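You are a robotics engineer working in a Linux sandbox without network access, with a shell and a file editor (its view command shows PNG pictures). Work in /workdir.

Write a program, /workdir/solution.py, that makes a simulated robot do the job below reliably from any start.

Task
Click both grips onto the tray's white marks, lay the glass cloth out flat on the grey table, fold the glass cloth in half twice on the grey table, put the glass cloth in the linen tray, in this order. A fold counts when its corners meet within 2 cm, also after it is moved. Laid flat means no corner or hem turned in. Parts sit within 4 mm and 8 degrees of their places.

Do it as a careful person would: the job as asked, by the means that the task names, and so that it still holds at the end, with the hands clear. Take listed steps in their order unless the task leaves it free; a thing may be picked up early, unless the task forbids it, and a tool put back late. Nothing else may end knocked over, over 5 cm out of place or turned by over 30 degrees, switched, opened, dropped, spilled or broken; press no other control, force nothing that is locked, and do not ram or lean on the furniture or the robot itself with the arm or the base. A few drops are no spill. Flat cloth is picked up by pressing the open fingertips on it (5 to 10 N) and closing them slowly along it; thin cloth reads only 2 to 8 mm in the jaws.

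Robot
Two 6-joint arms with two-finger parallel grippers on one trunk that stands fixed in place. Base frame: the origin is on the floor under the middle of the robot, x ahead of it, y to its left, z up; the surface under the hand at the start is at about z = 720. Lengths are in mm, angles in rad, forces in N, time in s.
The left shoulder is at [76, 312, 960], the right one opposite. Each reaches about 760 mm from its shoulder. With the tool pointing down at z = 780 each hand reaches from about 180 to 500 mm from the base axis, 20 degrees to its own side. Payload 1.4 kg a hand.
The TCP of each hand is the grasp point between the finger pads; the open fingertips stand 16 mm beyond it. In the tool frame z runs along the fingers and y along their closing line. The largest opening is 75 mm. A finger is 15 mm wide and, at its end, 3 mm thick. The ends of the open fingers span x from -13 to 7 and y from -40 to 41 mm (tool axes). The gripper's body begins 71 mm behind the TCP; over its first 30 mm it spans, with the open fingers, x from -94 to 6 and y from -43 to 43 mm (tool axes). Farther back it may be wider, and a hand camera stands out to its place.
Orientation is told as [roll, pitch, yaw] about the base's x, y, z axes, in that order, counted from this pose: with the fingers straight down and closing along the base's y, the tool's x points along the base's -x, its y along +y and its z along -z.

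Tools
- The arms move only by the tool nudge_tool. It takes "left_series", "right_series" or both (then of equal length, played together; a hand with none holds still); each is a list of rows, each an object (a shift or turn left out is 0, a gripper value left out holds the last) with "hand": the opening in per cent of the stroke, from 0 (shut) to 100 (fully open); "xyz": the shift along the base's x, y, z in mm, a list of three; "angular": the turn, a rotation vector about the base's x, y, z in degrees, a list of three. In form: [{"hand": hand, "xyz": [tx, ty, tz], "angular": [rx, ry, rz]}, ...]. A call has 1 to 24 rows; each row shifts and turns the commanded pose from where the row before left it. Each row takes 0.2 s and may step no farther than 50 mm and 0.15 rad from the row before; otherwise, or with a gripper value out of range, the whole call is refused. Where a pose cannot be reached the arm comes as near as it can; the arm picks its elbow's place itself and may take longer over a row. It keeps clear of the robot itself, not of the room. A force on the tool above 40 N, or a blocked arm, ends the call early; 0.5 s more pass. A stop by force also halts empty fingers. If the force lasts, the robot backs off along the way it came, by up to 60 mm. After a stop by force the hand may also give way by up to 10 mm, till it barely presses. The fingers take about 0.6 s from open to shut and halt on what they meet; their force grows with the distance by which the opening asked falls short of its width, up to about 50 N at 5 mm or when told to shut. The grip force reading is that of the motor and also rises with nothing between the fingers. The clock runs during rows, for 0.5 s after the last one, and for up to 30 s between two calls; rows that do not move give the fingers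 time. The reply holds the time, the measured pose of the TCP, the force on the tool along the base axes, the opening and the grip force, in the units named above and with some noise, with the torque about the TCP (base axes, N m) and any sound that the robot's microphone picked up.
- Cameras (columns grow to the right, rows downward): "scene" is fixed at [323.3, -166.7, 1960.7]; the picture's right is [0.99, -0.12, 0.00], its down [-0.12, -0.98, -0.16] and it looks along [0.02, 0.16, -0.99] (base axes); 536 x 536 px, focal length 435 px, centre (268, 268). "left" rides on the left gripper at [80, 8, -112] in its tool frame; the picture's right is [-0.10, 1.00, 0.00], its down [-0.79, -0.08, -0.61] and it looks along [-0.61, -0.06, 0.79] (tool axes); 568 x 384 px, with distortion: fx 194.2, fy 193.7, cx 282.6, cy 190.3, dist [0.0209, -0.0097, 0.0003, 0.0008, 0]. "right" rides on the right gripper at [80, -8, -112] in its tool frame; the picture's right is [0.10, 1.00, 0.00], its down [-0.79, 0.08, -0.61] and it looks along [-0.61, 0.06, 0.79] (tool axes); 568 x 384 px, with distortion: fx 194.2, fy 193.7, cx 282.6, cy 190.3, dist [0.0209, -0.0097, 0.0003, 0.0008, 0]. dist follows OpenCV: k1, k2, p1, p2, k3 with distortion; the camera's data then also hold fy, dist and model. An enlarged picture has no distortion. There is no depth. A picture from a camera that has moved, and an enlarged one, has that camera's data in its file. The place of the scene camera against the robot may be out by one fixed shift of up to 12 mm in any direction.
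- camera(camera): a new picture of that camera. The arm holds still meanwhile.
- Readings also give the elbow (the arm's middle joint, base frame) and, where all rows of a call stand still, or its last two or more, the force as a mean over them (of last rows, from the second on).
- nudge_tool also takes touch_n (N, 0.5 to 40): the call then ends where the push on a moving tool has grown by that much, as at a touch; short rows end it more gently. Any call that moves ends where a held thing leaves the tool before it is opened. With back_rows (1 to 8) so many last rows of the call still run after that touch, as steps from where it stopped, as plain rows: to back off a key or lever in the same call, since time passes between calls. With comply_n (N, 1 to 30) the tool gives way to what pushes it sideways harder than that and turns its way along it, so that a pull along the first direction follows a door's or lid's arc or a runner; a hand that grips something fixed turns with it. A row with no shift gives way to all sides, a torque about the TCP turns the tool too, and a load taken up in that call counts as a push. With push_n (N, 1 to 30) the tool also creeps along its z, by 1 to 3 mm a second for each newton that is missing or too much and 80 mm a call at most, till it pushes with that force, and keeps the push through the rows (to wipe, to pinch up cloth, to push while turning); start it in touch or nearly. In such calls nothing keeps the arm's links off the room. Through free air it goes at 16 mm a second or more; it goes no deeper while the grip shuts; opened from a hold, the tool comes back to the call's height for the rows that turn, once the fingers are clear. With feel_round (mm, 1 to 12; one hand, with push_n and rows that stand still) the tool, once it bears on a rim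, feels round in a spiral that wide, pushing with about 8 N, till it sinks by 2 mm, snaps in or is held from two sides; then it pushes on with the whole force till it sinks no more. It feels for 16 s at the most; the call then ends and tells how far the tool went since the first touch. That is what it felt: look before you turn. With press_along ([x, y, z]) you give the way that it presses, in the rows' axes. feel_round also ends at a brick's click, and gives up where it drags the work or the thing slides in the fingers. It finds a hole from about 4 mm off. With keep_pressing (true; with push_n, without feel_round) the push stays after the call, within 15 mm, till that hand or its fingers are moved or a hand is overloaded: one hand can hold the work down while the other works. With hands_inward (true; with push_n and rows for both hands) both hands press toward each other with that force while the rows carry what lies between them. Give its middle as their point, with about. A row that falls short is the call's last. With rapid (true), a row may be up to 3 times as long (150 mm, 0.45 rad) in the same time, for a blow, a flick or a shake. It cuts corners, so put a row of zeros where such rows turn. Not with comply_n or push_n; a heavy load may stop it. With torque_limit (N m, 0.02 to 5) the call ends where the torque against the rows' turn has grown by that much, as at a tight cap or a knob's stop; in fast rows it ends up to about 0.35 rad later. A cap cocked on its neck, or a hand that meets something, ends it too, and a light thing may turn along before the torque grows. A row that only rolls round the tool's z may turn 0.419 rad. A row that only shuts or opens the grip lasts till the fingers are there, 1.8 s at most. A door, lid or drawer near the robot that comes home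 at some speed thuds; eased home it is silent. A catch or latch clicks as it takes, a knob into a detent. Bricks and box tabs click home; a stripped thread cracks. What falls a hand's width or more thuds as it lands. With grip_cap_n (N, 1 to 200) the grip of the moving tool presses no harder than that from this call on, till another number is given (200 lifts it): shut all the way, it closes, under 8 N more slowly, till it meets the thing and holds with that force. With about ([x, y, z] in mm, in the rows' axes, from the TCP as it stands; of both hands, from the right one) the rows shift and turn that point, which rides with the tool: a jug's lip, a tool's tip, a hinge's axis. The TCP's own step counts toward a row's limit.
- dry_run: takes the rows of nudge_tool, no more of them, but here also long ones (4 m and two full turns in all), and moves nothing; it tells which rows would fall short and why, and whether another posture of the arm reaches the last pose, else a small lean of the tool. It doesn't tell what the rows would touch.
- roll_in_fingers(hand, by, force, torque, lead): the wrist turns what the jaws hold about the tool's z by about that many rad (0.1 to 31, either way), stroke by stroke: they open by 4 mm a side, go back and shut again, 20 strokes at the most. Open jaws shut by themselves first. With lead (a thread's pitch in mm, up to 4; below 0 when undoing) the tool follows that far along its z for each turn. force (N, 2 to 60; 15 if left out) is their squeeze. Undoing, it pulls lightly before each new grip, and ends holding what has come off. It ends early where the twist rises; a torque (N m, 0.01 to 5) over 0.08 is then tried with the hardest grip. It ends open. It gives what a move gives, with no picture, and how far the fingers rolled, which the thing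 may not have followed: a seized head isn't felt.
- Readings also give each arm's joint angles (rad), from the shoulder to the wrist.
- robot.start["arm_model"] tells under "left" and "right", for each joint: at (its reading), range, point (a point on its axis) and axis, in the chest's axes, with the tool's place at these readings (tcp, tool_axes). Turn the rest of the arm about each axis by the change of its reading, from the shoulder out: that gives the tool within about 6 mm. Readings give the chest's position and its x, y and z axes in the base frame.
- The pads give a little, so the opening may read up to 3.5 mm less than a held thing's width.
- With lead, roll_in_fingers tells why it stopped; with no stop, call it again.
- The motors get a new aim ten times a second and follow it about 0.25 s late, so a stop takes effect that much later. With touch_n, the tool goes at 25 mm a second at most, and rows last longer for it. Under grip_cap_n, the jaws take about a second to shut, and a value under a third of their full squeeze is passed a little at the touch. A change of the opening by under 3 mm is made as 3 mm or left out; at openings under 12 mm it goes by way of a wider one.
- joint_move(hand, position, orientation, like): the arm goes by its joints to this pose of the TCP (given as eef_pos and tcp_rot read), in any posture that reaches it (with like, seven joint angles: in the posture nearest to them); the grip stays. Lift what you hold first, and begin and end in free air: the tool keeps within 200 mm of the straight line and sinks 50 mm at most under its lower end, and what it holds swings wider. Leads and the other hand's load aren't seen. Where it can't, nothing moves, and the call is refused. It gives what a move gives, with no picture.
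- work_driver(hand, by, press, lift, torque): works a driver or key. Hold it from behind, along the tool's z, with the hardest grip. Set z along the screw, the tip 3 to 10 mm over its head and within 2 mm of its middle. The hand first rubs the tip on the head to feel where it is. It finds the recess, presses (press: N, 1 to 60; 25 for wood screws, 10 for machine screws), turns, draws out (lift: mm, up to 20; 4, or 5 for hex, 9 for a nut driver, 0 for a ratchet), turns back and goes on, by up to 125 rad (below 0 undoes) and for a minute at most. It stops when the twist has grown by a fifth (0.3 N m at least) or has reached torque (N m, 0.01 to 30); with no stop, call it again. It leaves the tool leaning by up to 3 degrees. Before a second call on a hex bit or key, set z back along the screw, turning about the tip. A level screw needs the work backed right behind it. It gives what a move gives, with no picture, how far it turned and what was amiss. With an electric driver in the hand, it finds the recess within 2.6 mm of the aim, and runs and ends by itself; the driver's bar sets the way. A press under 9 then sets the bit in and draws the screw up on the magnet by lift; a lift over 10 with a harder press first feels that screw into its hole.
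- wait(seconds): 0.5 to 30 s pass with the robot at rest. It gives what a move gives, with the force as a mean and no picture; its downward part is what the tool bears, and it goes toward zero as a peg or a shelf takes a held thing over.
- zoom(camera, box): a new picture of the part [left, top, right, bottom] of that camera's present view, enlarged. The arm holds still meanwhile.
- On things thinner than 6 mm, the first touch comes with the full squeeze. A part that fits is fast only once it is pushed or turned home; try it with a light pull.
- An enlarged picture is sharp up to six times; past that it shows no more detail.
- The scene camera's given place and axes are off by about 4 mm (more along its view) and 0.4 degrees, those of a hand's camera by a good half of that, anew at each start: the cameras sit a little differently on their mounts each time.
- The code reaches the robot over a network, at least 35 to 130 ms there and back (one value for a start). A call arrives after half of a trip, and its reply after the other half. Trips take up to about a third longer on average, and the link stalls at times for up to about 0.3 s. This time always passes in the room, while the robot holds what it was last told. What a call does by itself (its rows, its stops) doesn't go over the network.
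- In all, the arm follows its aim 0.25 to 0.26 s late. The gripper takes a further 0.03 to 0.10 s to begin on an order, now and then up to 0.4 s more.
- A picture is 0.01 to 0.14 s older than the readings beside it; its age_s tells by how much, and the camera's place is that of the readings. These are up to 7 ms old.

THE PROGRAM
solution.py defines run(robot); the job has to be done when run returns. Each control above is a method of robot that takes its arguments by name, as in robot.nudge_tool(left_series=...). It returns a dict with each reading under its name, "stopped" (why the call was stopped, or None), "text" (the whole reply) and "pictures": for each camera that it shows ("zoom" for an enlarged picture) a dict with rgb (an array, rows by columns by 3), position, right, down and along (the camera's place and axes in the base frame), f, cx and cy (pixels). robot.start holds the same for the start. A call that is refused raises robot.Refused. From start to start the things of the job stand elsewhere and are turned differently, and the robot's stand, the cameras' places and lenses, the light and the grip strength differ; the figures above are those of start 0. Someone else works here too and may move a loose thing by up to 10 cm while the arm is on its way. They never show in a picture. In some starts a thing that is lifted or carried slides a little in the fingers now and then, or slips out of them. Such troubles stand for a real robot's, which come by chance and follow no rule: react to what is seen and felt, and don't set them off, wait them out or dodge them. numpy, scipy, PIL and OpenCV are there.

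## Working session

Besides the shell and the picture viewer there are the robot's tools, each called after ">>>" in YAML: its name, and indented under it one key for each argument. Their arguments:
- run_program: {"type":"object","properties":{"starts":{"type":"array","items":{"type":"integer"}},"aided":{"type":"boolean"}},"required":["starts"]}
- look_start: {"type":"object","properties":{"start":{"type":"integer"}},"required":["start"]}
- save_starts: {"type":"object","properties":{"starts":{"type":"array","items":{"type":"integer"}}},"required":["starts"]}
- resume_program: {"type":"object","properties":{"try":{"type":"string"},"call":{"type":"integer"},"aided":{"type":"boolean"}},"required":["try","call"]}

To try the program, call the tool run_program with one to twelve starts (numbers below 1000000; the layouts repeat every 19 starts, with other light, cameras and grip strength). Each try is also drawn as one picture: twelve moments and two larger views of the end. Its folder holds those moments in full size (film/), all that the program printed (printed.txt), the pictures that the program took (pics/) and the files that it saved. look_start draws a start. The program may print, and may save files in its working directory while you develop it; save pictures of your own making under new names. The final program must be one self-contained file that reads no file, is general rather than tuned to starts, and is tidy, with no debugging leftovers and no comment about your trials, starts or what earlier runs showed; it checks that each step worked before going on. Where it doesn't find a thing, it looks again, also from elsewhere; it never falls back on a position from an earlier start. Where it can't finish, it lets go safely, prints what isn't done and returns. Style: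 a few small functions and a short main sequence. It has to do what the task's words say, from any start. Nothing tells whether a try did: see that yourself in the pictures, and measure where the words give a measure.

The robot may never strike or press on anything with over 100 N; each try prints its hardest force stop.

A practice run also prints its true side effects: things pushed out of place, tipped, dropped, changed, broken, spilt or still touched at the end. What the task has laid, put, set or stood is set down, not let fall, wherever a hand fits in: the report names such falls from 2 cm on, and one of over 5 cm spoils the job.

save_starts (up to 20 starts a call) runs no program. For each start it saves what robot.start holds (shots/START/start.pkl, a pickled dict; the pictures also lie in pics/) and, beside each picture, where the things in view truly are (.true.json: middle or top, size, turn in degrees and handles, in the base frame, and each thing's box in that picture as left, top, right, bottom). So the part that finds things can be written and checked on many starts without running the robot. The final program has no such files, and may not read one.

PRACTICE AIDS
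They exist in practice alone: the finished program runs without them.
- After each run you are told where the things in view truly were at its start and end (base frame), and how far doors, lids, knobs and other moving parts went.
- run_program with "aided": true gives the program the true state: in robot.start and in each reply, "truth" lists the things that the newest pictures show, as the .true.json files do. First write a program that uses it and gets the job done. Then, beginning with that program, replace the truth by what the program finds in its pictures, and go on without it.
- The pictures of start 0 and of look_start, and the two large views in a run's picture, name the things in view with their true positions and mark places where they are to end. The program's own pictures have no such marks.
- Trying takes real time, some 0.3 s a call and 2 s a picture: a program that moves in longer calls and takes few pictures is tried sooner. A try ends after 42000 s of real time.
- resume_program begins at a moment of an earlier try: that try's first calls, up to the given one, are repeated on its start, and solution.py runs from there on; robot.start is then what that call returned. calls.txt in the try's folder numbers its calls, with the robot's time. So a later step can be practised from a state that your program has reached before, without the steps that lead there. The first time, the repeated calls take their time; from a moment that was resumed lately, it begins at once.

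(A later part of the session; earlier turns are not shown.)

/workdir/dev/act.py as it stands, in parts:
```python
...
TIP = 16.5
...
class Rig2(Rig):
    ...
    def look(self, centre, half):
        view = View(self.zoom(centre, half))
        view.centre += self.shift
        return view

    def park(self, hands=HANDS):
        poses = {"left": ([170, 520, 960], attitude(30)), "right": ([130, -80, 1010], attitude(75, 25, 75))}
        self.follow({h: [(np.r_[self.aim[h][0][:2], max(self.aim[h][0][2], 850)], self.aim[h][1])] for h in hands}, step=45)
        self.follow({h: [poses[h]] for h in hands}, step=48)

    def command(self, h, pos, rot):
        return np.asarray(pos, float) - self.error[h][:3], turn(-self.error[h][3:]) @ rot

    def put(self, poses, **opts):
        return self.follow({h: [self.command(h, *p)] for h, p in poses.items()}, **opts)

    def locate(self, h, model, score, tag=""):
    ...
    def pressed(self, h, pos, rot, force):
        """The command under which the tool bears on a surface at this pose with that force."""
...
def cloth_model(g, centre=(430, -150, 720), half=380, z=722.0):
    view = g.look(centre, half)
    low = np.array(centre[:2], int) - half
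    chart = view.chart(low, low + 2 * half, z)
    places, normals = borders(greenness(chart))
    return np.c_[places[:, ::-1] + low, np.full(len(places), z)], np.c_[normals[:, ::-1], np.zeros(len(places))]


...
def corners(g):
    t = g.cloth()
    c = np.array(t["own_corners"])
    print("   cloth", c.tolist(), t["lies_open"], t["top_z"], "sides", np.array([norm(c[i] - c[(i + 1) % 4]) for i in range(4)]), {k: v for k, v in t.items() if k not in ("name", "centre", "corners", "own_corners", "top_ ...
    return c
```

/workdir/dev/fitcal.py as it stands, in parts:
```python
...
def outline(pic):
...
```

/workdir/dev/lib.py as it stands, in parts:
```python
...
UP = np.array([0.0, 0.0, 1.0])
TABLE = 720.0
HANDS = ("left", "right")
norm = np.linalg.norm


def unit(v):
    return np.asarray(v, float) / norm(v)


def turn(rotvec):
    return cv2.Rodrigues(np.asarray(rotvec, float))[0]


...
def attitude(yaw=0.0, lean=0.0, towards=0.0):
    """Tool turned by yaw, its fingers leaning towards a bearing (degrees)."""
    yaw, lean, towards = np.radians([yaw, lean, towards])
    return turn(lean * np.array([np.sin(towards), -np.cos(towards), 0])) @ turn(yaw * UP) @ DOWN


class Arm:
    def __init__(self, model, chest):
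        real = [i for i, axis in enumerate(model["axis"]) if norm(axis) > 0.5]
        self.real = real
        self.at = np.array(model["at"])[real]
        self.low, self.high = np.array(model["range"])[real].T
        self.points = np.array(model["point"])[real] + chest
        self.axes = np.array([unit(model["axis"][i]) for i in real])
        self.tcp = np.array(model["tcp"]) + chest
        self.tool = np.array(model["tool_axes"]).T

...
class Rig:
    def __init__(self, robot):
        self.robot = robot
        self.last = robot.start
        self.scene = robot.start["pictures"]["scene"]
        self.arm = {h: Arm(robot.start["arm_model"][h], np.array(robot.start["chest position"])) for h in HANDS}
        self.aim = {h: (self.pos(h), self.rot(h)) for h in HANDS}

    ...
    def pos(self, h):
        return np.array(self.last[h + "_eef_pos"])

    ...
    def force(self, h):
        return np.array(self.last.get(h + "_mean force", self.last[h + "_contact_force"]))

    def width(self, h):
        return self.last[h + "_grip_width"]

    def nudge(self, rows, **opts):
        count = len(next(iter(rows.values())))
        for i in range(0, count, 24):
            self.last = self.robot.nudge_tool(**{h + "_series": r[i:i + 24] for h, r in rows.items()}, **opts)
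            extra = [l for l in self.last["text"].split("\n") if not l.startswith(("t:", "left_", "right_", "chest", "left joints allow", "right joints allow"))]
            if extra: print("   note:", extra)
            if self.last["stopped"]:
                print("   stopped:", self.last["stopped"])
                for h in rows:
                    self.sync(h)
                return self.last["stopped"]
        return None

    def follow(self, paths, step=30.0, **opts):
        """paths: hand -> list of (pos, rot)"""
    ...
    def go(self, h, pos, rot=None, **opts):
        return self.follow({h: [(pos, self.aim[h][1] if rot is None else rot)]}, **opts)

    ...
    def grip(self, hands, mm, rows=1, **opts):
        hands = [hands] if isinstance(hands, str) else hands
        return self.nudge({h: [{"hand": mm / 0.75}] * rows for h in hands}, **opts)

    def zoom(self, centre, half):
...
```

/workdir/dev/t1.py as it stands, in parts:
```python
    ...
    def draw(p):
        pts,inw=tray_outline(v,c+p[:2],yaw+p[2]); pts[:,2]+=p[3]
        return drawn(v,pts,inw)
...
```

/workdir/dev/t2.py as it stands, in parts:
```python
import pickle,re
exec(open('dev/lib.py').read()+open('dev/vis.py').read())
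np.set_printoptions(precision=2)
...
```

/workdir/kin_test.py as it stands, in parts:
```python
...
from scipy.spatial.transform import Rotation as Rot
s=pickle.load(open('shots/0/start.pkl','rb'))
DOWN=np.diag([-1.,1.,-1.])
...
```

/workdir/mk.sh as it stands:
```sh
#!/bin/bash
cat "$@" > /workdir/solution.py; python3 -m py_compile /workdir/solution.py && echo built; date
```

View /workdir/m.png

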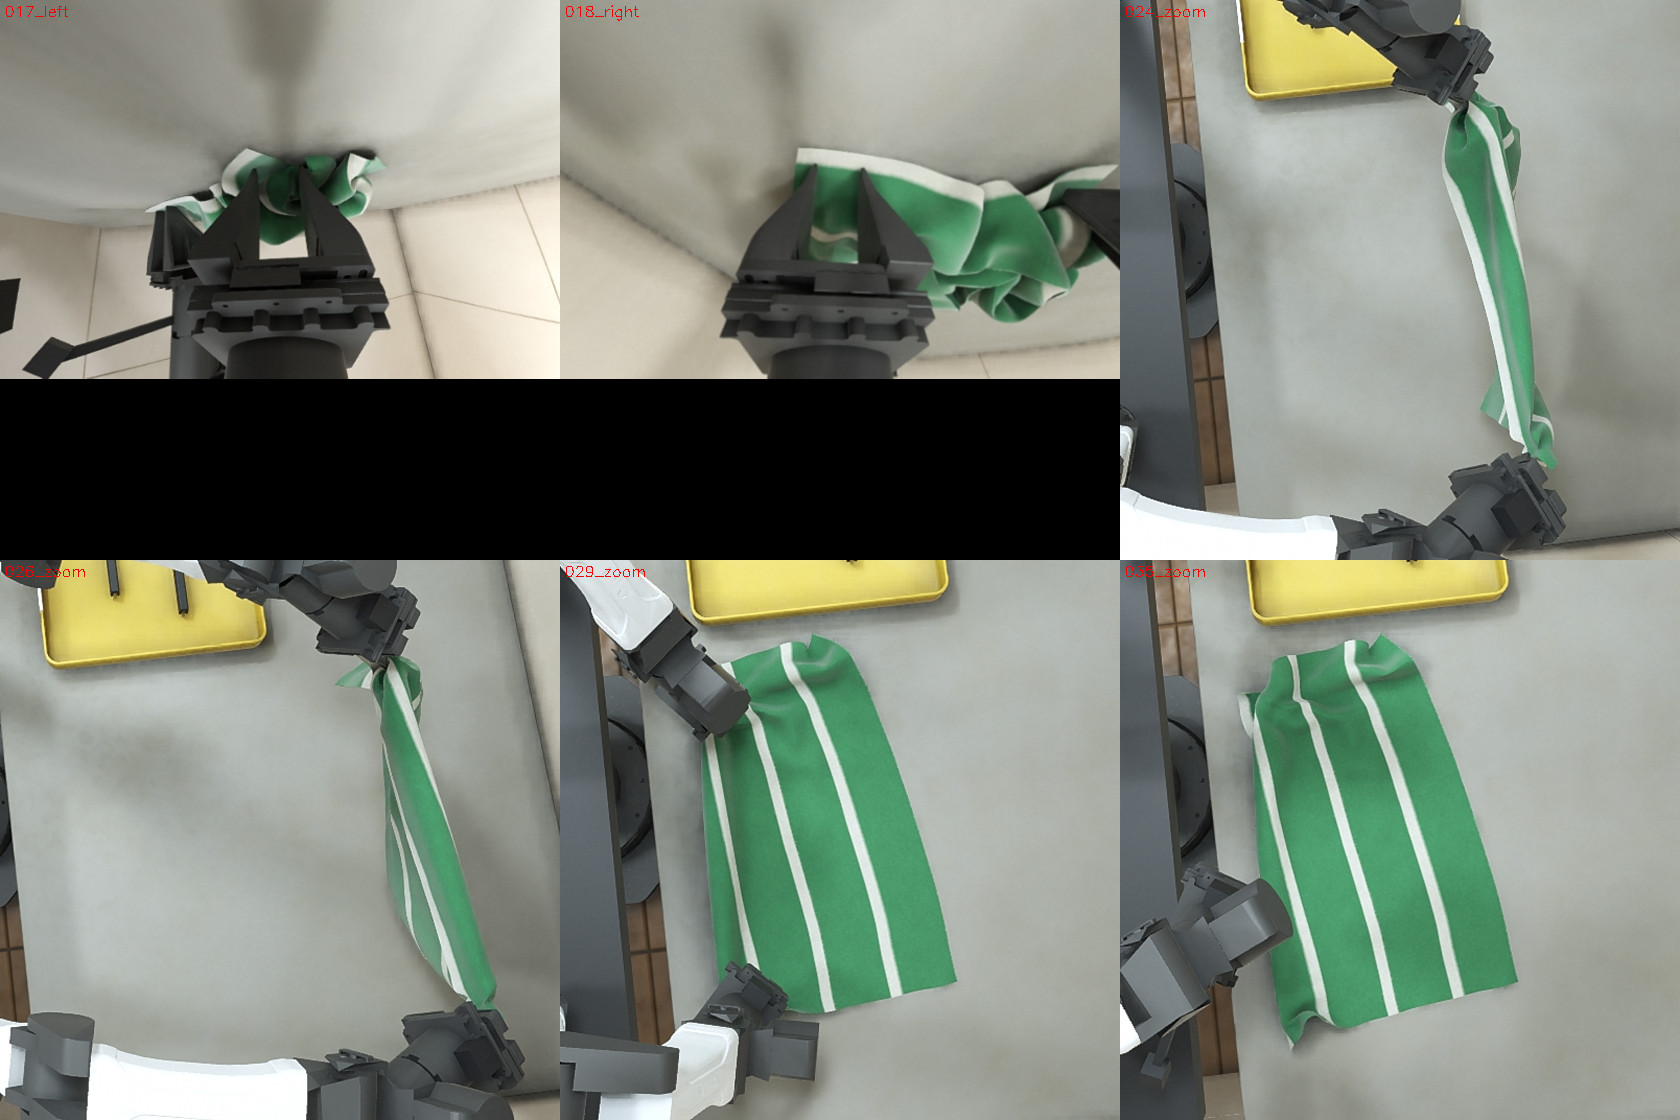

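```bash
cd /workdir; tail -3 runs/009_start0/calls.txt; python3 - <<'EOF'
s=open('dev/lib.py').read()
s=s.replace('''self.scene = robot.start["pictures"]["scene"]
        self.arm = {h: Arm(robot.start["arm_model"][h], np.array(robot.start["chest position"])) for h in HANDS}''','''self.scene = robot.start["pictures"].get("scene") or robot.camera(camera="scene")["pictures"]["scene"]
        if "left_eef_pos" not in self.last:
            self.last = robot.wait(seconds=0.5)
        self.arm = {h: Arm(robot.start.get("arm_model", MODEL)[h], np.array(self.last["chest position"])) for h in HANDS}''')
import pickle
m=pickle.load(open('shots/0/start.pkl','rb'))['arm_model']
s=s.replace('norm = np.linalg.norm','norm = np.linalg.norm\nMODEL = '+repr(m))
open('dev/lib.py','w').write(s)
EOF
cat > dev/e6.py <<'EOF'

def trial(g, h, p, R, opening, rows, force):
    at = lambda z: ([p[0], p[1], TABLE + TIP + z], R)
    g.nudge({h: [{"hand": opening / 0.75, "xyz": [0, 0, 0.001]}]})
    g.put({h: at(30)}, step=48)
    g.put({h: at(5)}, step=15)
    g.follow({h: [g.pressed(h, *g.command(h, *at(0)), force)]}, step=8)
    f = g.force(h)
    t0 = g.last["t"]
    g.nudge({h: [{"hand": v / 0.75, "xyz": [0, 0, 0.01]} for v in np.linspace(opening, 0, rows + 1)[1:]] + [{"xyz": [0, 0, 0.01]}] * 2})
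    w = g.width(h); t1 = g.last["t"]
    g.put({h: at(20)}, step=15)
    print("trial", p, opening, rows, force, "F", f, "w", w, g.width(h), "g", g.last[h + "_grip_force"], "dt", round(t1 - t0, 1))
    g.robot.camera(camera=h)
    g.put({h: at(2)}, step=15)
    g.nudge({h: [{"hand": opening / 0.75}]})
    g.put({h: at(40)}, step=25)

def run(robot):
    print(robot.start.keys())
    g = Rig2(robot)
    h = "right"
    g.go(h, [380, -300, 850], attitude(0), step=48)
    trial(g, h, [380, -310], attitude(0), 22, 1, 8)
    trial(g, h, [380, -230], attitude(0), 22, 10, 8)
    trial(g, h, [380, -150], attitude(0), 30, 1, 8)
    trial(g, h, [380, -70], attitude(0), 30, 10, 8)
    trial(g, h, [460, -110], attitude(10), 30, 10, 3)
    trial(g, h, [480, -190], attitude(10), 16, 10, 8)
    trial(g, h, [550 - 23, -344 + 16], attitude(-35, 10, -35), 24, 10, 8)
    g.park([h])
    g.look([430, -160, 720], 350); corners(g)
EOF
./mk.sh dev/lib.py dev/vis.py dev/act.py dev/e6.py
```

```text
27 50.9 s nudge_tool
28 52.5 s nudge_tool
29 52.6 s zoom
built
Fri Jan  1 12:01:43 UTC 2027
```

>>> resume_program:
  try: "009_start0"
  call: 29
  aided: true

```text
start 0: the program ran to its end; ended at 176 s after 75 calls; force stops 0; side effects: none; picture: runs/010_start0/film.png
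truly, at the start (base frame, mm): linen tray middle [442.0, 261.0, 740.0], turned -90.0 degrees; tray grip middle [393.0, 281.0, 736.0], turned -90.0 degrees; tray grip middle [492.0, 241.0, 736.0], turned -90.0 degrees; glass cloth middle [489.0, -268.0, 738.0], its own corners [[434.0, -154.0, 721.0], [576.0, -178.0, 721.0], [482.0, -300.0, 743.0], [325.0, -360.0, 722.0]], 30% lying open; grey table top [597.0, -61.0, 720.0], turned -90.0 degrees; linen tray top [442.0, 261.0, 725.0], turned 0.0 degrees
truly, at the end (base frame, mm): linen tray middle [442.0, 261.0, 740.0], turned -90.0 degrees; tray grip middle [393.0, 281.0, 736.0], turned -90.0 degrees; tray grip middle [492.0, 241.0, 736.0], turned -90.0 degrees; glass cloth middle [367.0, -151.0, 725.0], its own corners [[244.0, 49.0, 724.0], [479.0, 100.0, 730.0], [544.0, -370.0, 721.0], [258.0, -401.0, 727.0]], 76% lying open; grey table top [597.0, -61.0, 720.0], turned -90.0 degrees; linen tray top [442.0, 261.0, 725.0], turned 0.0 degrees
dict_keys(['stopped', 'text', 't', 'left_eef_pos', 'left_tcp_rot', 'left_contact_force', 'left_ft_torque', 'left_grip_width', 'left_grip_force', 'left_joint angles', 'left_elbow', 'right_eef_pos', 'right_tcp_rot', 'right_contact_force', 'right_ft_torque', 'right_grip_width', 'right_grip_force', 'right_joint angles', 'right_elbow', 'chest position', 'chest axes', '2.16 times; it has an f, cx and cy of its own', 'truth', 'pictures', 'arm_model'])
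trial [380, -310] 22 1 8 F [-1.3  0.1  7.3] w 0.0 0.0 g 38.6 dt 1.4
trial [380, -230] 22 10 8 F [-1.7  0.8  7.8] w 2.1 0.0 g 38.5 dt 8.2
trial [380, -150] 30 1 8 F [0.1 0.4 8. ] w 0.0 0.0 g 38.2 dt 1.4
trial [380, -70] 30 10 8 F [0.  0.  8.6] w 0.0 0.0 g 38.9 dt 9.6
trial [460, -110] 30 10 3 F [3.  1.5 3. ] w 0.0 0.0 g 38.3 dt 13.3
trial [480, -190] 16 10 8 F [-2.6 -1.3  7.8] w 1.8 0.0 g 37.9 dt 8.6
trial [527, -328] 24 10 8 F [ 3.6 -0.6  7.2] w 1.8 0.0 g 38.5 dt 9.2
   cloth [[244.0, 49.0, 724.0], [479.0, 100.0, 730.0], [544.0, -370.0, 721.0], [258.0, -401.0, 727.0]] 0.76 756.0 sides [240.5 474.6 287.7 450.2] {}
```

```bash
cd /workdir; R=runs/010_start0; cat $R/calls.txt | sed -n 30,44p; python3 - <<'EOF'
import cv2,glob,numpy as np
fs=sorted(glob.glob('/workdir/runs/010_start0/pics/*right.png'))[-7:]
ims=[cv2.resize(cv2.imread(f)[70:260,150:420],None,fx=1.6,fy=1.6) for f in fs]
z=cv2.imread(sorted(glob.glob('/workdir/runs/010_start0/pics/*zoom.png'))[-1])
ims.append(cv2.resize(z[60:500,20:400],ims[0].shape[1::-1]))
cv2.imwrite('/workdir/m.png',np.vstack([np.hstack(ims[:4]),np.hstack(ims[4:])]))
EOF
```

```text
30 52.7 s camera
31 55.2 s nudge_tool
32 56.5 s nudge_tool
33 57.6 s nudge_tool
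34 58.6 s nudge_tool
35 59.8 s nudge_tool
36 61.2 s nudge_tool
37 62.5 s nudge_tool
38 62.6 s camera
39 63.6 s nudge_tool
40 64.6 s nudge_tool
41 65.7 s nudge_tool
42 66.5 s nudge_tool
43 67.5 s nudge_tool
44 68.5 s nudge_tool
```

View /workdir/m.png

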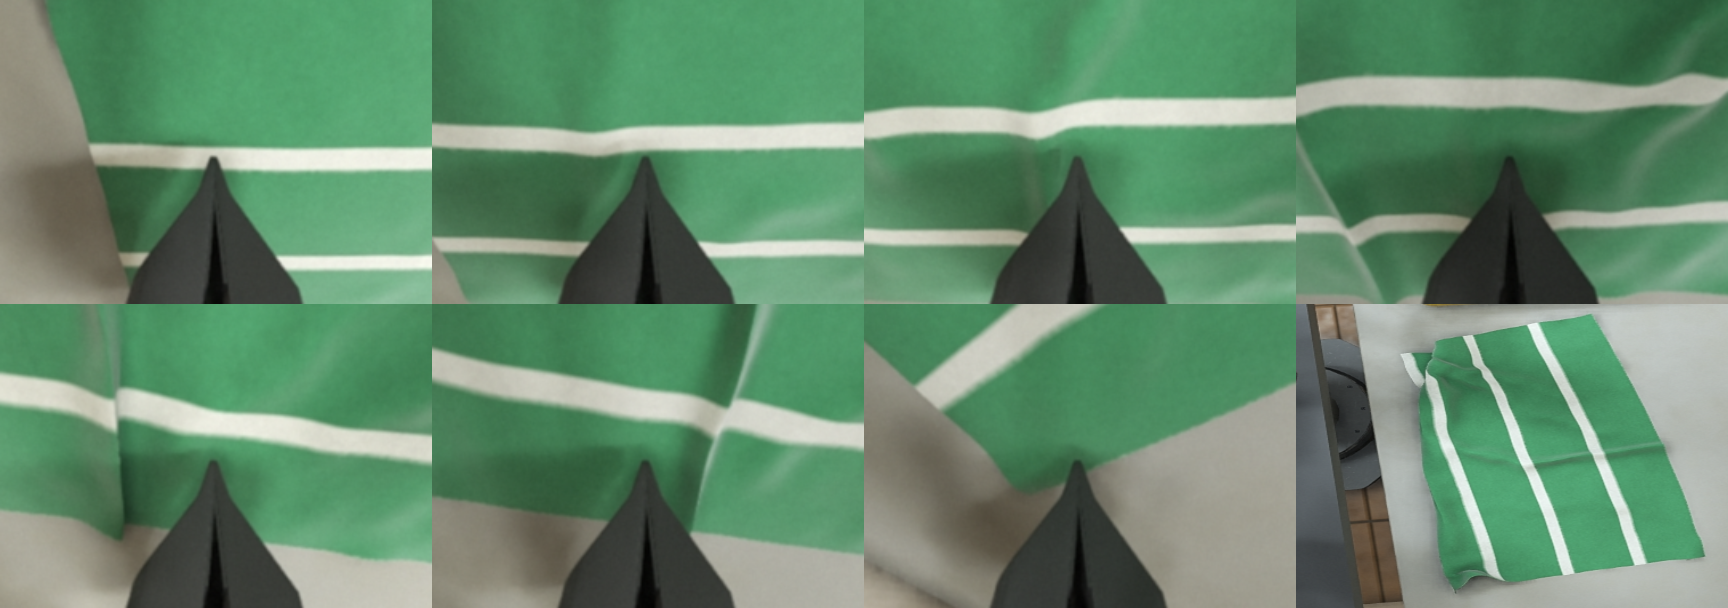

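```bash
cd /workdir; cat > dev/e6.py <<'EOF'

def rolled(R, deg):
    axis = np.cross(R[:, 1], UP)
    return turn(np.radians(deg) * unit(axis)) @ R

def trial(g, h, p, R, opening, steps, force, tag=""):
    at = lambda z: ([p[0], p[1], TABLE + TIP + z], R)
    g.nudge({h: [{"hand": opening / 0.75}]})
    g.put({h: at(30)}, step=48)
    g.put({h: at(5)}, step=15)
    g.follow({h: [g.pressed(h, *g.command(h, *at(0)), force)]}, step=8)
    f = g.force(h); r0 = np.degrees(g.last[h + "_tcp_rot"]); p0 = g.pos(h)
    t0 = g.last["t"]
    g.nudge({h: [{"hand": v / 0.75} for v in steps]})
    w = g.width(h); t1 = g.last["t"]; r1 = np.degrees(g.last[h + "_tcp_rot"]); p1 = g.pos(h)
    g.put({h: at(20)}, step=15)
    print("trial", tag, p, opening, steps, force, "F", f, "w", w, g.width(h), "dt", round(t1 - t0, 1), r0, r1, p0, p1)
    g.robot.camera(camera=h)
    g.put({h: at(2)}, step=15)
    g.nudge({h: [{"hand": opening / 0.75}]})
    g.put({h: at(40)}, step=25)

def run(robot):
    g = Rig2(robot)
    h = "right"
    g.shift = np.array([-0.9, 3.6, 0])
    model = cloth_model(g)
    g.go(h, [380, -300, 850], attitude(0), step=48)
    g.grip(h, 75)
    hs = {}
    for roll in (-6, -4, -2, 0, 2, 4, 6):
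        R = rolled(attitude(0), roll)
        g.go(h, [400, -430, 750], R, step=48)
        g.follow({h: [g.pressed(h, np.array([400, -430, 737.5]), R, 7)]}, step=8)
        print("roll", roll, g.pos(h), np.round(np.degrees(g.last[h + "_tcp_rot"]), 2).tolist(), g.force(h))
        hs[roll] = (g.pos(h)[2], np.degrees(g.last[h + "_tcp_rot"])[0])
        g.go(h, [400, -430, 750], R, step=48)
    best = (hs[-6][0] - hs[6][0]) / (2 * 39 * np.pi / 180) + (hs[-6][1] + hs[6][1]) / 2
    print("best roll", best)
    g.grip(h, 36)
    for y in (-310, -200):
        g.go(h, [380, y, 790], attitude(0), step=48)
        g.error[h] = np.zeros(6)
        g.locate(h, model, greenness)
        g.locate(h, model, greenness)
    g.error[h] = np.zeros(6)
    trial(g, h, [380, -310], rolled(attitude(0), best), 36, [0], 9, "0")
    trial(g, h, [380, -230], rolled(attitude(0), best), 36, [30, 24, 18, 12, 0], 9, "0")
    trial(g, h, [380, -150], rolled(attitude(0), best), 24, [18, 12, 0], 9, "0")
    trial(g, h, [460, -270], rolled(attitude(0), best + 1.2), 36, [30, 24, 18, 12, 0], 9, "+1.2")
    trial(g, h, [460, -190], rolled(attitude(0), best - 1.2), 36, [30, 24, 18, 12, 0], 9, "-1.2")
    g.park([h])
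    g.look([430, -160, 720], 350); corners(g)
EOF
./mk.sh dev/lib.py dev/vis.py dev/act.py dev/e6.py
```

```text
built
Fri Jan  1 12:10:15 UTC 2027
```

>>> resume_program:
  try: "009_start0"
  call: 29
  aided: true

```text
start 0: the program ran to its end; ended at 154 s after 85 calls; force stops 0; side effects: none; picture: runs/011_start0/film.png
truly, at the start (base frame, mm): linen tray middle [442.0, 261.0, 740.0], turned -90.0 degrees; tray grip middle [393.0, 281.0, 736.0], turned -90.0 degrees; tray grip middle [492.0, 241.0, 736.0], turned -90.0 degrees; glass cloth middle [489.0, -268.0, 738.0], its own corners [[434.0, -154.0, 721.0], [576.0, -178.0, 721.0], [482.0, -300.0, 743.0], [325.0, -360.0, 722.0]], 30% lying open; grey table top [597.0, -61.0, 720.0], turned -90.0 degrees; linen tray top [442.0, 261.0, 725.0], turned 0.0 degrees
truly, at the end (base frame, mm): linen tray middle [442.0, 261.0, 740.0], turned -90.0 degrees; tray grip middle [393.0, 281.0, 736.0], turned -90.0 degrees; tray grip middle [492.0, 241.0, 736.0], turned -90.0 degrees; glass cloth middle [371.0, -157.0, 724.0], its own corners [[242.0, 41.0, 724.0], [487.0, 93.0, 730.0], [557.0, -350.0, 721.0], [254.0, -408.0, 726.0]], 75% lying open; grey table top [597.0, -61.0, 720.0], turned -90.0 degrees; linen tray top [442.0, 261.0, 725.0], turned 0.0 degrees
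roll -6 [ 397.6 -426.3  738.3] [-5.5, -0.17, 0.0] [-1.2 -0.7  7.3]
roll -4 [ 398.8 -426.4  737.2] [-3.72, -0.29, 0.11] [ 0.9 -0.4  6.7]
roll -2 [ 397.3 -425.7  736.2] [-1.72, 0.0, 0.0] [-1.7  0.9  5.9]
roll 0 [ 397.8 -426.7  735.3] [0.29, -0.17, -0.11] [-2.6  0.4  4.4]
roll 2 [ 398.5 -427.   735.1] [1.89, 0.0, 0.0] [1.5 0.2 3.6]
roll 4 [ 399.  -428.3  736. ] [3.84, -0.29, -0.11] [-2.2  1.1  6.8]
roll 6 [ 398.8 -428.7  737.4] [5.61, -0.29, -0.11] [-3.6  3.1  7.8]
best roll 0.7184009277409387
   locate  right err [-1.4  1.7 -2.4] [-1.8  0.   1.3] fit 1971 of 2059 sd [1.3 1.6 1.7]
   locate  right err [-1.4  1.8 -2.6] [-1.9 -0.2  1.3] fit 1971 of 2061 sd [1.3 1.6 1.7]
   locate  right err [-0.1 -1.4 -3.6] [-2.1 -0.7  1.2] fit 2151 of 2642 sd [1.1 2.5 0.9]
   locate  right err [-0.2 -1.4 -3.7] [-2.2 -0.7  1.2] fit 2150 of 2637 sd [1.1 2.5 0.9]
trial 0 [380, -310] 36 [0] 9 F [-2.5 -0.1  7.4] w 0.0 0.0 dt 1.0 [ 0.3 -0.4  0.1] [ 0.7 -0.6  0.2] [ 377.7 -308.1  735.6] [ 378.9 -307.1  735.4]
trial 0 [380, -230] 36 [30, 24, 18, 12, 0] 9 F [-2.1 -0.5  7.4] w 0.0 0.0 dt 2.6 [ 0.5 -0.1  0.2] [ 1.2  0.1 -0.1] [ 378.2 -229.   736.1] [ 378.3 -226.   735.7]
trial 0 [380, -150] 24 [18, 12, 0] 9 F [-3.6 -2.8  9. ] w 1.6 0.0 dt 6.3 [ 0.5 -0.3  0.1] [ 1.1 -0.5 -0.1] [ 379.3 -147.5  736.5] [ 379.7 -146.7  736.5]
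trial +1.2 [460, -270] 36 [30, 24, 18, 12, 0] 9 F [ 1.1 -1.1  6.5] w 2.1 2.1 dt 7.6 [ 1.4 -0.1  0.2] [ 1.8 -0.2  0.1] [ 459.2 -268.8  735.6] [ 458.8 -268.5  735.6]
trial -1.2 [460, -190] 36 [30, 24, 18, 12, 0] 9 F [-6.6 -1.4 10.3] w 0.0 0.0 dt 3.3 [-0.5 -0.1  0.1] [ 0.  -0.3  0. ] [ 458.5 -189.3  736.6] [ 458.9 -185.5  736.1]
   cloth [[242.0, 41.0, 724.0], [487.0, 93.0, 730.0], [557.0, -350.0, 721.0], [254.0, -408.0, 726.0]] 0.75 754.0 sides [250.5 448.6 308.5 449.2] {}
```

```bash
cd /workdir
python3 - <<'EOF'
s=open('dev/e6.py').read()
i=s.index('    model = cloth_model')
s=s[:i]+'''    g.go(h, [380, -300, 850], attitude(0), step=48)
    trial(g, h, [380, -310], rolled(attitude(0), 2), 36, [0], 10, "2")
    trial(g, h, [380, -230], rolled(attitude(0), 0), 36, [30, 24, 18, 12, 0], 16, "0")
    trial(g, h, [380, -150], rolled(attitude(0), 4), 36, [30, 24, 18, 12, 0], 16, "4")
    trial(g, h, [460, -270], rolled(attitude(0), 2), 22, [12, 0], 12, "2")
    trial(g, h, [460, -190], rolled(attitude(0), 3), 28, [20, 12, 0], 12, "3")
    trial(g, h, [460, -110], rolled(attitude(0), 1), 28, [0], 16, "1")
    g.park([h])
    g.look([430, -160, 720], 350); corners(g)
'''
open('dev/e6.py','w').write(s)
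EOF
./mk.sh dev/lib.py dev/vis.py dev/act.py dev/e6.py
```

```text
built
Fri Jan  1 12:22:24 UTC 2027
```

>>> resume_program:
  try: "009_start0"
  call: 29
  aided: true

```text
start 0: the program ran to its end; ended at 150 s after 65 calls; force stops 0; side effects: none; picture: runs/012_start0/film.png
truly, at the start (base frame, mm): linen tray middle [442.0, 261.0, 740.0], turned -90.0 degrees; tray grip middle [393.0, 281.0, 736.0], turned -90.0 degrees; tray grip middle [492.0, 241.0, 736.0], turned -90.0 degrees; glass cloth middle [489.0, -268.0, 738.0], its own corners [[434.0, -154.0, 721.0], [576.0, -178.0, 721.0], [482.0, -300.0, 743.0], [325.0, -360.0, 722.0]], 30% lying open; grey table top [597.0, -61.0, 720.0], turned -90.0 degrees; linen tray top [442.0, 261.0, 725.0], turned 0.0 degrees
truly, at the end (base frame, mm): linen tray middle [442.0, 261.0, 740.0], turned -90.0 degrees; tray grip middle [393.0, 281.0, 736.0], turned -90.0 degrees; tray grip middle [492.0, 241.0, 736.0], turned -90.0 degrees; glass cloth middle [370.0, -144.0, 725.0], its own corners [[244.0, 49.0, 724.0], [481.0, 100.0, 730.0], [565.0, -329.0, 721.0], [250.0, -395.0, 722.0]], 74% lying open; grey table top [597.0, -61.0, 720.0], turned -90.0 degrees; linen tray top [442.0, 261.0, 725.0], turned 0.0 degrees
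trial 2 [380, -310] 36 [0] 10 F [-1.4  0.4  7.9] w 2.1 2.1 dt 1.6 [ 1.7 -0.4  0.2] [1.8 0.1 0. ] [ 378.8 -309.4  735.1] [ 378.7 -308.7  735.4]
   note: ['stopped in row 4 (right hand): the held thing left the tool; the commanded pose is now the measured one']
   stopped: stopped in row 4 (right hand): the held thing left the tool; the commanded pose is now the measured one
trial 0 [380, -230] 36 [30, 24, 18, 12, 0] 16 F [-4.2 -2.2 16.1] w 0.0 0.0 dt 11.2 [ 0.  -0.4  0.3] [ 1.5 -0.3 -0.2] [ 379.4 -228.2  735.4] [ 380.  -223.1  734.9]
trial 4 [380, -150] 36 [30, 24, 18, 12, 0] 16 F [-0.7  0.  15.3] w 2.3 2.3 dt 7.0 [ 2.8 -0.1  0.1] [2.5 0.  0. ] [ 378.9 -152.5  735.5] [ 378.5 -155.1  735.5]
   note: ['stopped in row 4 (right hand): the held thing left the tool; the commanded pose is now the measured one']
   stopped: stopped in row 4 (right hand): the held thing left the tool; the commanded pose is now the measured one
trial 2 [460, -270] 22 [12, 0] 12 F [-0.5 -0.2 11.3] w 0.7 0.0 dt 6.4 [1.9 0.1 0. ] [ 2.   0.1 -0.1] [ 458.8 -270.6  735.3] [ 458.9 -270.8  735.3]
trial 3 [460, -190] 28 [20, 12, 0] 12 F [-1.9 -0.2 11.1] w 2.1 2.1 dt 6.4 [2.3 0.1 0.1] [2.3 0.5 0.1] [ 459.5 -190.8  735.5] [ 458.6 -192.   735.5]
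trial 1 [460, -110] 28 [0] 16 F [ 4.3  2.3 17. ] w 0.0 0.0 dt 1.2 [0.9 0.  0.1] [ 1.4 -0.1  0.3] [ 460.2 -110.9  735.6] [ 459.5 -106.5  735.5]
   cloth [[244.0, 49.0, 724.0], [481.0, 100.0, 730.0], [565.0, -329.0, 721.0], [250.0, -395.0, 722.0]] 0.74 754.0 sides [242.5 437.2 321.8 444. ] {}
```

```bash
cd /workdir
mkdir -p src; cat > src/1_core.py <<'EOF'
"""Click two grips onto a tray, spread a glass cloth, fold it twice and lay it in the tray.

All places are in the frame of the scene camera's picture. The hand cameras are matched against what
that picture shows, and a running estimate of the arms' joint errors turns such places into commands.
"""
import copy
from collections import namedtuple

import cv2
import numpy as np
from scipy import ndimage
from scipy.spatial import cKDTree
from scipy.spatial.transform import Rotation

np.set_printoptions(precision=1, suppress=True, linewidth=170)  # DEV
HANDS = ("left", "right")
UP = np.array([0.0, 0.0, 1.0])
TOOL_DOWN = np.diag([-1.0, 1.0, -1.0])
TABLE = 720.0
TIP = 16.5  # from the TCP down to where the fingertips touch
STROKE = 75.0
JOINT_STIFFNESS = np.array([80.0, 80.0, 80.0, 10.0, 10.0, 10.0])  # N m per rad

Pose = namedtuple("Pose", "pos rot")
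norm = np.linalg.norm


class Trouble(Exception):
    """A step did not go as planned."""


# ---------------------------------------------------------------- geometry

def unit(vector):
    return np.asarray(vector, float) / (norm(vector) + 1e-12)


def turn(rotation_vector):
    return cv2.Rodrigues(np.asarray(rotation_vector, float))[0]


def turn_between(start, end):
    return Rotation.from_matrix(end @ start.T).as_rotvec()


def heading(degrees):
    return np.array([np.cos(np.radians(degrees)), np.sin(np.radians(degrees)), 0.0])


def bearing(vector):
    return np.degrees(np.arctan2(vector[1], vector[0]))


def wrap(degrees, period=360.0):
    return (degrees + period / 2) % period - period / 2


def at(place, z):
    return np.array([place[0], place[1], z], float)


def facing(degrees, lean=0.0):
    """The tool with its camera behind it and its fingers leaning toward a bearing; it closes across that."""
    return turn(np.radians(degrees) * UP) @ turn([0.0, -np.radians(lean), 0.0]) @ TOOL_DOWN


# ---------------------------------------------------------------- the robot

class Arm:
    """Kinematics of one arm."""

    def __init__(self, model, chest):
        self.real = [i for i, axis in enumerate(model["axis"]) if norm(axis) > 0.5]
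        self.home = np.array(model["at"])[self.real]
        self.low, self.high = np.array(model["range"])[self.real].T
        self.points = np.array(model["point"])[self.real] + chest
        self.axes = np.array([unit(model["axis"][i]) for i in self.real])
        self.tool = Pose(np.array(model["tcp"]) + chest, np.array(model["tool_axes"]).T)

    def forward(self, joints):
        """The tool's pose, and its shift and turn per rad of each joint."""
        rot, shift, points, axes = np.eye(3), np.zeros(3), [], []
        for axis, point, angle in zip(self.axes, self.points, joints - self.home):
            points.append(rot @ point + shift)
            axes.append(rot @ axis)
            step = turn(axis * angle)
            shift, rot = shift + rot @ (point - step @ point), rot @ step
        pose = Pose(rot @ self.tool.pos + shift, rot @ self.tool.rot)
        return pose, np.vstack([np.cross(axes, pose.pos - np.array(points)).T, np.array(axes).T])

    def solve(self, pose, margin=0.0):
        """The joint angles that come nearest to a pose, and whether they reach it."""
        room = margin * np.array([1, 1, 5, 1, 1, 1])
        scale = np.repeat([1.0, 200.0], 3)
        joints = self.home.copy()
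        for _ in range(25):
            now, slopes = self.forward(joints)
            miss, slopes = scale * np.r_[pose.pos - now.pos, turn_between(now.rot, pose.rot)], scale[:, None] * slopes
            if norm(miss) < 0.3:
                return joints, True
            step = np.linalg.solve(slopes.T @ slopes + 30 * np.eye(6), slopes.T @ miss)
            joints = np.clip(joints + step * min(1.0, 0.5 / np.abs(step).max()), self.low + room, self.high - room)
        return joints, False


class Calibration:
    """A Kalman filter for both arms' joint errors and the scene camera's shift."""

    FIRST = np.radians([0.7, 0.7, 1.0, 2.5, 2.0, 2.5])
    DRIFT = np.radians([0.25, 0.25, 0.35, 0.9, 0.6, 0.6])

    def __init__(self):
        self.state = np.zeros(15)
        self.spread = np.diag(np.r_[self.FIRST, self.FIRST, 9.0, 9.0, 1.5] ** 2)
        self.posture = {}

    @staticmethod
    def effect(hand, slopes):
        blocks = [slopes * (hand == other) for other in HANDS]
        return np.hstack(blocks + [np.eye(6, 3)])

    def error(self, hand, slopes):
        return self.effect(hand, slopes) @ self.state

    def doubt(self, hand, joints, slopes):
        """The covariance of the error at a new posture."""
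        share = min(1.0, 0.1 + norm(joints - self.posture.get(hand, joints)))
        self.posture[hand] = joints
        own = np.arange(6) + 6 * HANDS.index(hand)
        self.spread[own, own] += share * self.DRIFT ** 2
        effect = self.effect(hand, slopes)
        return effect @ self.spread @ effect.T

    def learn(self, hand, slopes, change, before, after):
        gain = self.spread @ self.effect(hand, slopes).T @ np.linalg.inv(before)
        self.state += gain @ change
        self.spread -= gain @ (before - after) @ gain.T


class Rig:
    """The robot with its commanded poses, its latest readings and its calibration."""

    def __init__(self, robot):
        self.robot, self.now = robot, robot.start
        if "left_eef_pos" not in self.now:  # DEV
            self.now = robot.wait(seconds=0.5)  # DEV
        if "scene" not in robot.start["pictures"]:  # DEV
            robot.start["pictures"]["scene"] = robot.camera(camera="scene")["pictures"]["scene"]  # DEV
        self.scene = View(robot.start["pictures"]["scene"])
        self.arms = {h: Arm(robot.start["arm_model"][h], np.array(self.now["chest position"])) for h in HANDS}
        self.aim = {h: self.read(h) for h in HANDS}
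        self.calibration = Calibration()
        self.mount = {h: np.zeros(3) for h in HANDS}

    def read(self, hand):
        rot = Rotation.from_euler("xyz", self.now[hand + "_tcp_rot"]).as_matrix() @ TOOL_DOWN
        return Pose(np.array(self.now[hand + "_eef_pos"]), rot)

    def joints(self, hand):
        return np.array(self.now[hand + "_joint angles"])[self.arms[hand].real]

    def width(self, hand):
        return self.now[hand + "_grip_width"]

    def error(self, hand, joints):
        return self.calibration.error(hand, self.arms[hand].forward(joints)[1])

    def pose(self, hand):
        """Where the tool truly is, as far as is known."""
        read, error = self.read(hand), self.error(hand, self.joints(hand))
        return Pose(read.pos + error[:3], turn(error[3:]) @ read.rot)

    def command(self, hand, pose, load=None):
        """The command that brings the tool truly to a pose, also where a load (N) acts on its fingertips."""
        arm = self.arms[hand]
        error = self.error(hand, arm.solve(pose)[0])
        aim = Pose(pose.pos - error[:3], turn(-error[3:]) @ pose.rot)
        if load is None:
            return aim
        slopes = arm.forward(arm.solve(aim)[0])[1]
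        torques = slopes.T @ np.r_[load, np.cross(-TIP * UP, load)] / 1000
        give = slopes @ (torques / JOINT_STIFFNESS)
        return Pose(aim.pos - give[:3], turn(-give[3:]) @ aim.rot)

    def reaches(self, hand, pose, margin=0.06):
        return self.arms[hand].solve(self.command(hand, pose), margin)[1]

    def play(self, rows, **options):
        """Send rows; tells why they were stopped, if they were."""
        for first in range(0, len(next(iter(rows.values()))), 24):
            self.now = self.robot.nudge_tool(**{h + "_series": r[first:first + 24] for h, r in rows.items()}, **options)
            notes(self.now)  # DEV
            if self.now["stopped"] or "out of reach" in self.now["text"]:
                self.aim.update({h: self.read(h) for h in rows})
                return self.now["stopped"] or "out of reach"
        return None

    def steer(self, paths, step=30.0, **options):
        """Play paths of commanded poses, at most step mm a row."""
        rows = {h: [] for h in paths}
        for goals in zip(*paths.values()):
            legs = {h: (goal.pos - self.aim[h].pos, turn_between(self.aim[h].rot, goal.rot)) for h, goal in zip(paths, goals)}
            count = int(max(max(norm(shift) / step, norm(spin) / min(0.14, 0.006 * step)) for shift, spin in legs.values())) + 1
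            for hand, (shift, spin) in legs.items():
                rows[hand] += [{"xyz": (shift / count).tolist(), "angular": np.degrees(spin / count).tolist()}] * count
            self.aim.update(zip(paths, goals))
        return self.play(rows, **options)

    def move(self, paths, step=30.0, load=None, **options):
        """Move hands together through true poses: one pose or a list of them for each."""
        paths = {h: [path] if isinstance(path, Pose) else path for h, path in paths.items()}
        return self.steer({h: [self.command(h, pose, load) for pose in path] for h, path in paths.items()}, step, **options)

    def jaws(self, hands, *openings, **options):
        return self.play({h: [{"hand": 100 * mm / STROKE} for mm in openings] for h in hands}, **options)

    def look(self, centre, half):
        """An enlarged scene picture of a square on the table."""
        corners = self.scene.pixels([at(centre, TABLE) + 1.2 * half * heading(angle) for angle in range(0, 360, 30)])
        size = self.scene.image.shape[0]
        span = int(min(np.ptp(corners, axis=0).max(), size))
        left, top = np.clip(corners.mean(0) - span / 2, 0, size - span).astype(int).tolist()
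        reply = self.robot.zoom(camera="scene", box=[left, top, left + span, top + span])
        self.truth = reply.get("truth")  # DEV
        return View(reply["pictures"]["zoom"])

    def glance(self, hand):
        """A picture of a hand's camera, placed where that camera truly is."""
        reply = self.robot.camera(camera=hand)
        self.truth = reply.get("truth")  # DEV
        view, read = View(reply["pictures"][hand]), self.read(hand)
        view.centre = view.centre + read.rot @ self.mount[hand]
        return view.moved(read.pos, self.error(hand, self.joints(hand)))

    def locate(self, hand, outline, colour, blur=1.0):
        """Correct the calibration by matching a hand's picture to a known outline; tells how much of it fitted."""
        view, pose, joints = self.glance(hand), self.pose(hand), self.joints(hand)
        places, normals = borders(colour(view.image))
        clear = clear_of_fingers(view, pose, self.width(hand), places)
        slopes = self.arms[hand].forward(joints)[1]
        before = self.calibration.doubt(hand, joints, slopes)
        points, inward = outline(view)
        change, after, fitted = align(places[clear], normals[clear], lambda change: drawn(view.moved(pose.pos, change), points, inward), before, blur)
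        self.calibration.learn(hand, slopes, change, before, after)
        show_fit(self, hand, view.moved(pose.pos, change), points, change, after, fitted, clear.sum())  # DEV
        return fitted

EOF
cat > src/2_vision.py <<'EOF'

# ---------------------------------------------------------------- pictures

class View:
    """A picture, freed of distortion and colour cast, with its camera."""

    def __init__(self, picture):
        self.centre = np.array(picture["position"], float)
        self.axes = np.array([picture["right"], picture["down"], picture["along"]], float).T
        self.focal = np.array([picture["f"], picture.get("fy", picture["f"])])
        self.middle = np.array([picture["cx"], picture["cy"]]) - 0.5
        rgb = picture["rgb"]
        if "dist" in picture:
            lens = np.array([[self.focal[0], 0, self.middle[0]], [0, self.focal[1], self.middle[1]], [0, 0, 1]])
            rgb = cv2.undistort(rgb, lens, np.array(picture["dist"], float))
        image = cv2.GaussianBlur(rgb.astype(np.float32), (0, 0), 0.7)
        some = image.reshape(-1, 3)[::5]
        grey = some[(np.ptp(some, axis=1) < 0.22 * some.max(1)) & (some.max(1) > 70)]
        cast = np.median(grey / grey.mean(1, keepdims=True), axis=0) if len(grey) > 200 else np.ones(3)
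        self.image = (image / cast).astype(np.float32)

    def moved(self, pivot, change):
        """The same picture with its camera shifted, and turned about a pivot."""
        view, spin = copy.copy(self), turn(change[3:])
        view.centre, view.axes = pivot + change[:3] + spin @ (self.centre - pivot), spin @ self.axes
        return view

    def pixels(self, points):
        local = (np.asarray(points, float) - self.centre) @ self.axes
        return local[..., :2] / np.maximum(local[..., 2:], 1.0) * self.focal + self.middle

    def chart(self, low, size, z):
        """The level z as seen from straight above; indices are x and y in mm from low."""
        x, y = np.mgrid[:size[0], :size[1]]
        where = self.pixels(np.dstack([x + low[0], y + low[1], np.full(x.shape, z)])).astype(np.float32)
        return cv2.remap(self.image, where[..., 0], where[..., 1], cv2.INTER_LINEAR)


def greenness(image):
    return (image[..., 1] - image[..., 0]) / (image[..., 1] + image[..., 0] + 20) - 0.09


def yellowness(image):
    red, green, blue = np.moveaxis(image, -1, 0)
    return np.minimum((green - blue) / (green + blue + 20) - 0.16, 0.09 - np.abs(red - 1.1 * green) / (red + green + 20))


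def biggest(mask):
    labels, count = ndimage.label(mask)
    return labels == 1 + np.argmax(np.bincount(labels.ravel())[1:]) if count else mask


def borders(score):
    """Where a score changes sign: places as (column, row), and unit normals that point uphill."""
    inside = score > 0
    rows, cols = np.nonzero(inside & ~ndimage.binary_erosion(inside, border_value=1))
    slopes = np.gradient(cv2.GaussianBlur(np.tanh(12 * score), (0, 0), 1.5))
    normals = np.c_[slopes[1][rows, cols], slopes[0][rows, cols]]
    normals /= norm(normals, axis=1, keepdims=True) + 1e-9
    return np.c_[cols, rows] - 0.45 * normals, normals


def clear_of_fingers(view, pose, width, places):
    """Which places of a hand's picture are neither at its margin nor at the gripper."""
    tip = view.pixels(pose.pos + TIP * pose.rot[:, 2])
    across, below = (places - tip).T
    inside = (places > 5).all(1) & (places < np.array(view.image.shape[1::-1]) - 6).all(1)
    return inside & ((below < -8) | (np.abs(across) > 0.72 * width + 20 + 1.05 * below))


def drawn(view, points, inward):
    """An outline that lies level, as a view shows it."""
    places = view.pixels(points)
    along = view.pixels(points + np.cross(UP, inward)) - places
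    normals = np.c_[-along[:, 1], along[:, 0]]
    return places, normals / (norm(normals, axis=1, keepdims=True) + 1e-9)


def align(places, normals, draw, prior, blur=1.0):
    """Fit draw(change) -> (places, normals) to seen borders: the change, its covariance, the number that fit."""
    root = np.linalg.cholesky(prior)
    guess = np.zeros(len(root))
    for gate in (40, 28, 20, 14, 10, 7, 5, 4, 3, 2.5, 2, 2):
        model, front = draw(root @ guess)
        weight = 2.0 * gate + 4
        far, near = cKDTree(np.c_[model, weight * front]).query(np.c_[places, weight * normals])
        miss = ((places - model[near]) * front[near]).sum(1)
        trust = (far < 1.5 * gate + 4) / (1 + (2.5 * miss / gate) ** 2) ** 2 / (blur * (1.0 + gate)) ** 2
        slopes = np.array([((draw(root @ guess + 0.01 * way)[0] - model)[near] * front[near]).sum(1) * 100 for way in root.T])
        certainty = (slopes * trust) @ slopes.T + np.eye(len(root))
        guess += np.linalg.solve(certainty, (slopes * trust) @ miss - guess)
    return root @ guess, root @ np.linalg.solve(certainty, root.T), int(((np.abs(miss) < 1.5) & (far < 7)).sum())

EOF
cat > src/0_dev.py <<'EOF'

# DEV-BEGIN
import pickle, time
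def notes(reply):
    extra = [l for l in reply["text"].split("\n") if not l.startswith(("t:", "left_", "right_", "chest", "left joints allow", "right joints allow"))]
    if extra: print("   note:", reply["t"], [e[:150] for e in extra])

COUNT = [0]
def save(name, image):
    COUNT[0] += 1
    cv2.imwrite(f"d{COUNT[0]:03d}_{name}.png", np.clip(image[:, :, ::-1], 0, 255).astype(np.uint8))

def show_fit(rig, hand, view, points, change, after, fitted, seen):
    e = rig.error(hand, rig.joints(hand)); sd = np.sqrt(np.diag(after))
    print(f"   locate#{COUNT[0] + 1}", hand, "chg", change[:3], np.degrees(change[3:]), "err", e[:3], np.degrees(e[3:]), "sd", sd[:3], np.degrees(sd[3:]), "fit", fitted, "/", seen)
    im = view.image.copy()
    for q in view.pixels(points)[::3]:
        if 0 <= q[0] < im.shape[1] - 1 and 0 <= q[1] < im.shape[0] - 1: im[int(q[1] + 0.5), int(q[0] + 0.5)] = (255, 0, 0)
    save("loc_" + hand, im)

def show(rig, tag, hands=HANDS):
    for h in hands:
        print(f"{tag} t={rig.now['t']} {h}", rig.pose(h).pos, "lag", rig.read(h).pos - rig.aim[h].pos, np.degrees(turn_between(rig.aim[h].rot, rig.read(h).rot)), "F", np.array(rig.now[h + "_contact_force"]), "w", rig.width(h))

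def true_things(rig, name):
    return [x for x in (getattr(rig, "truth", None) or []) if x["name"] == name]

def true_corners(rig):
    for t in true_things(rig, "glass cloth"):
        c = np.array(t["own_corners"])
        print("   TRUE cloth", c.astype(int).tolist(), t["lies_open"], t["top_z"], "01,12,23,30,02,13:", np.array([norm(c[i] - c[j]) for i, j in ((0, 1), (1, 2), (2, 3), (3, 0), (0, 2), (1, 3))]), {k: v for k, v in t.items() if k not in ("name", "centre", "corners", "own_corners", "top_z", "lies_open")})
        return c

def dump(rig):
    print("STATE", repr(dict(state=rig.calibration.state.round(5).tolist(), mount={h: m.round(2).tolist() for h, m in rig.mount.items()})))
# DEV-END

EOF
cat > dev/t3.py <<'EOF'
import pickle,json,glob
exec(open('src/1_core.py').read()+open('src/2_vision.py').read())
def loadpic(p):
    d=json.load(open(p[:-4]+'.json')); d['rgb']=cv2.imread(p)[:,:,::-1].copy(); return d
def cloth_masks(chart):
    green=biggest(ndimage.binary_dilation(greenness(chart)>0,iterations=10))&(greenness(chart)>0)
    gap=ndimage.distance_transform_edt(~green)
    light=chart.mean(2)
    bare=((gap>22)&(np.ptp(chart,axis=2)<0.15*light)&(light>0.6*np.median(light[(gap>22)&(gap<60)]))).astype(np.float32)
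    ground=cv2.GaussianBlur(light*bare,(0,0),25)/np.maximum(cv2.GaussianBlur(bare,(0,0),25),1e-6)
    return green,gap,light,ground
if __name__=='__main__':
    ims=[]
    for i in (1,3,4,5,9,12,13,17):
        D=pickle.load(open(f'runs/007_start{i}/pics.pkl','rb'))
        c=[x for x in D['start']['truth'] if x['name']=='glass cloth'][0]['centre']
        ch=View(D['work']).chart((c[0]-220,c[1]-200),(380,380),722)
        green,gap,light,ground=cloth_masks(ch)
        r=light/np.maximum(ground,1)
        im=ch.copy()
        w=(~green)&(gap<20)
        im[w&(r>1.08)]=(255,255,0); im[w&(r>1.16)]=(255,128,0); im[w&(r>1.25)]=(255,0,0)
        ims.append(np.clip(im[::-1,::-1,::-1],0,255).astype(np.uint8))
    cv2.imwrite('m.png',np.vstack([np.hstack(ims[:4]),np.hstack(ims[4:])]))
EOF
python3 dev/t3.py
```

```text
(no output)
```

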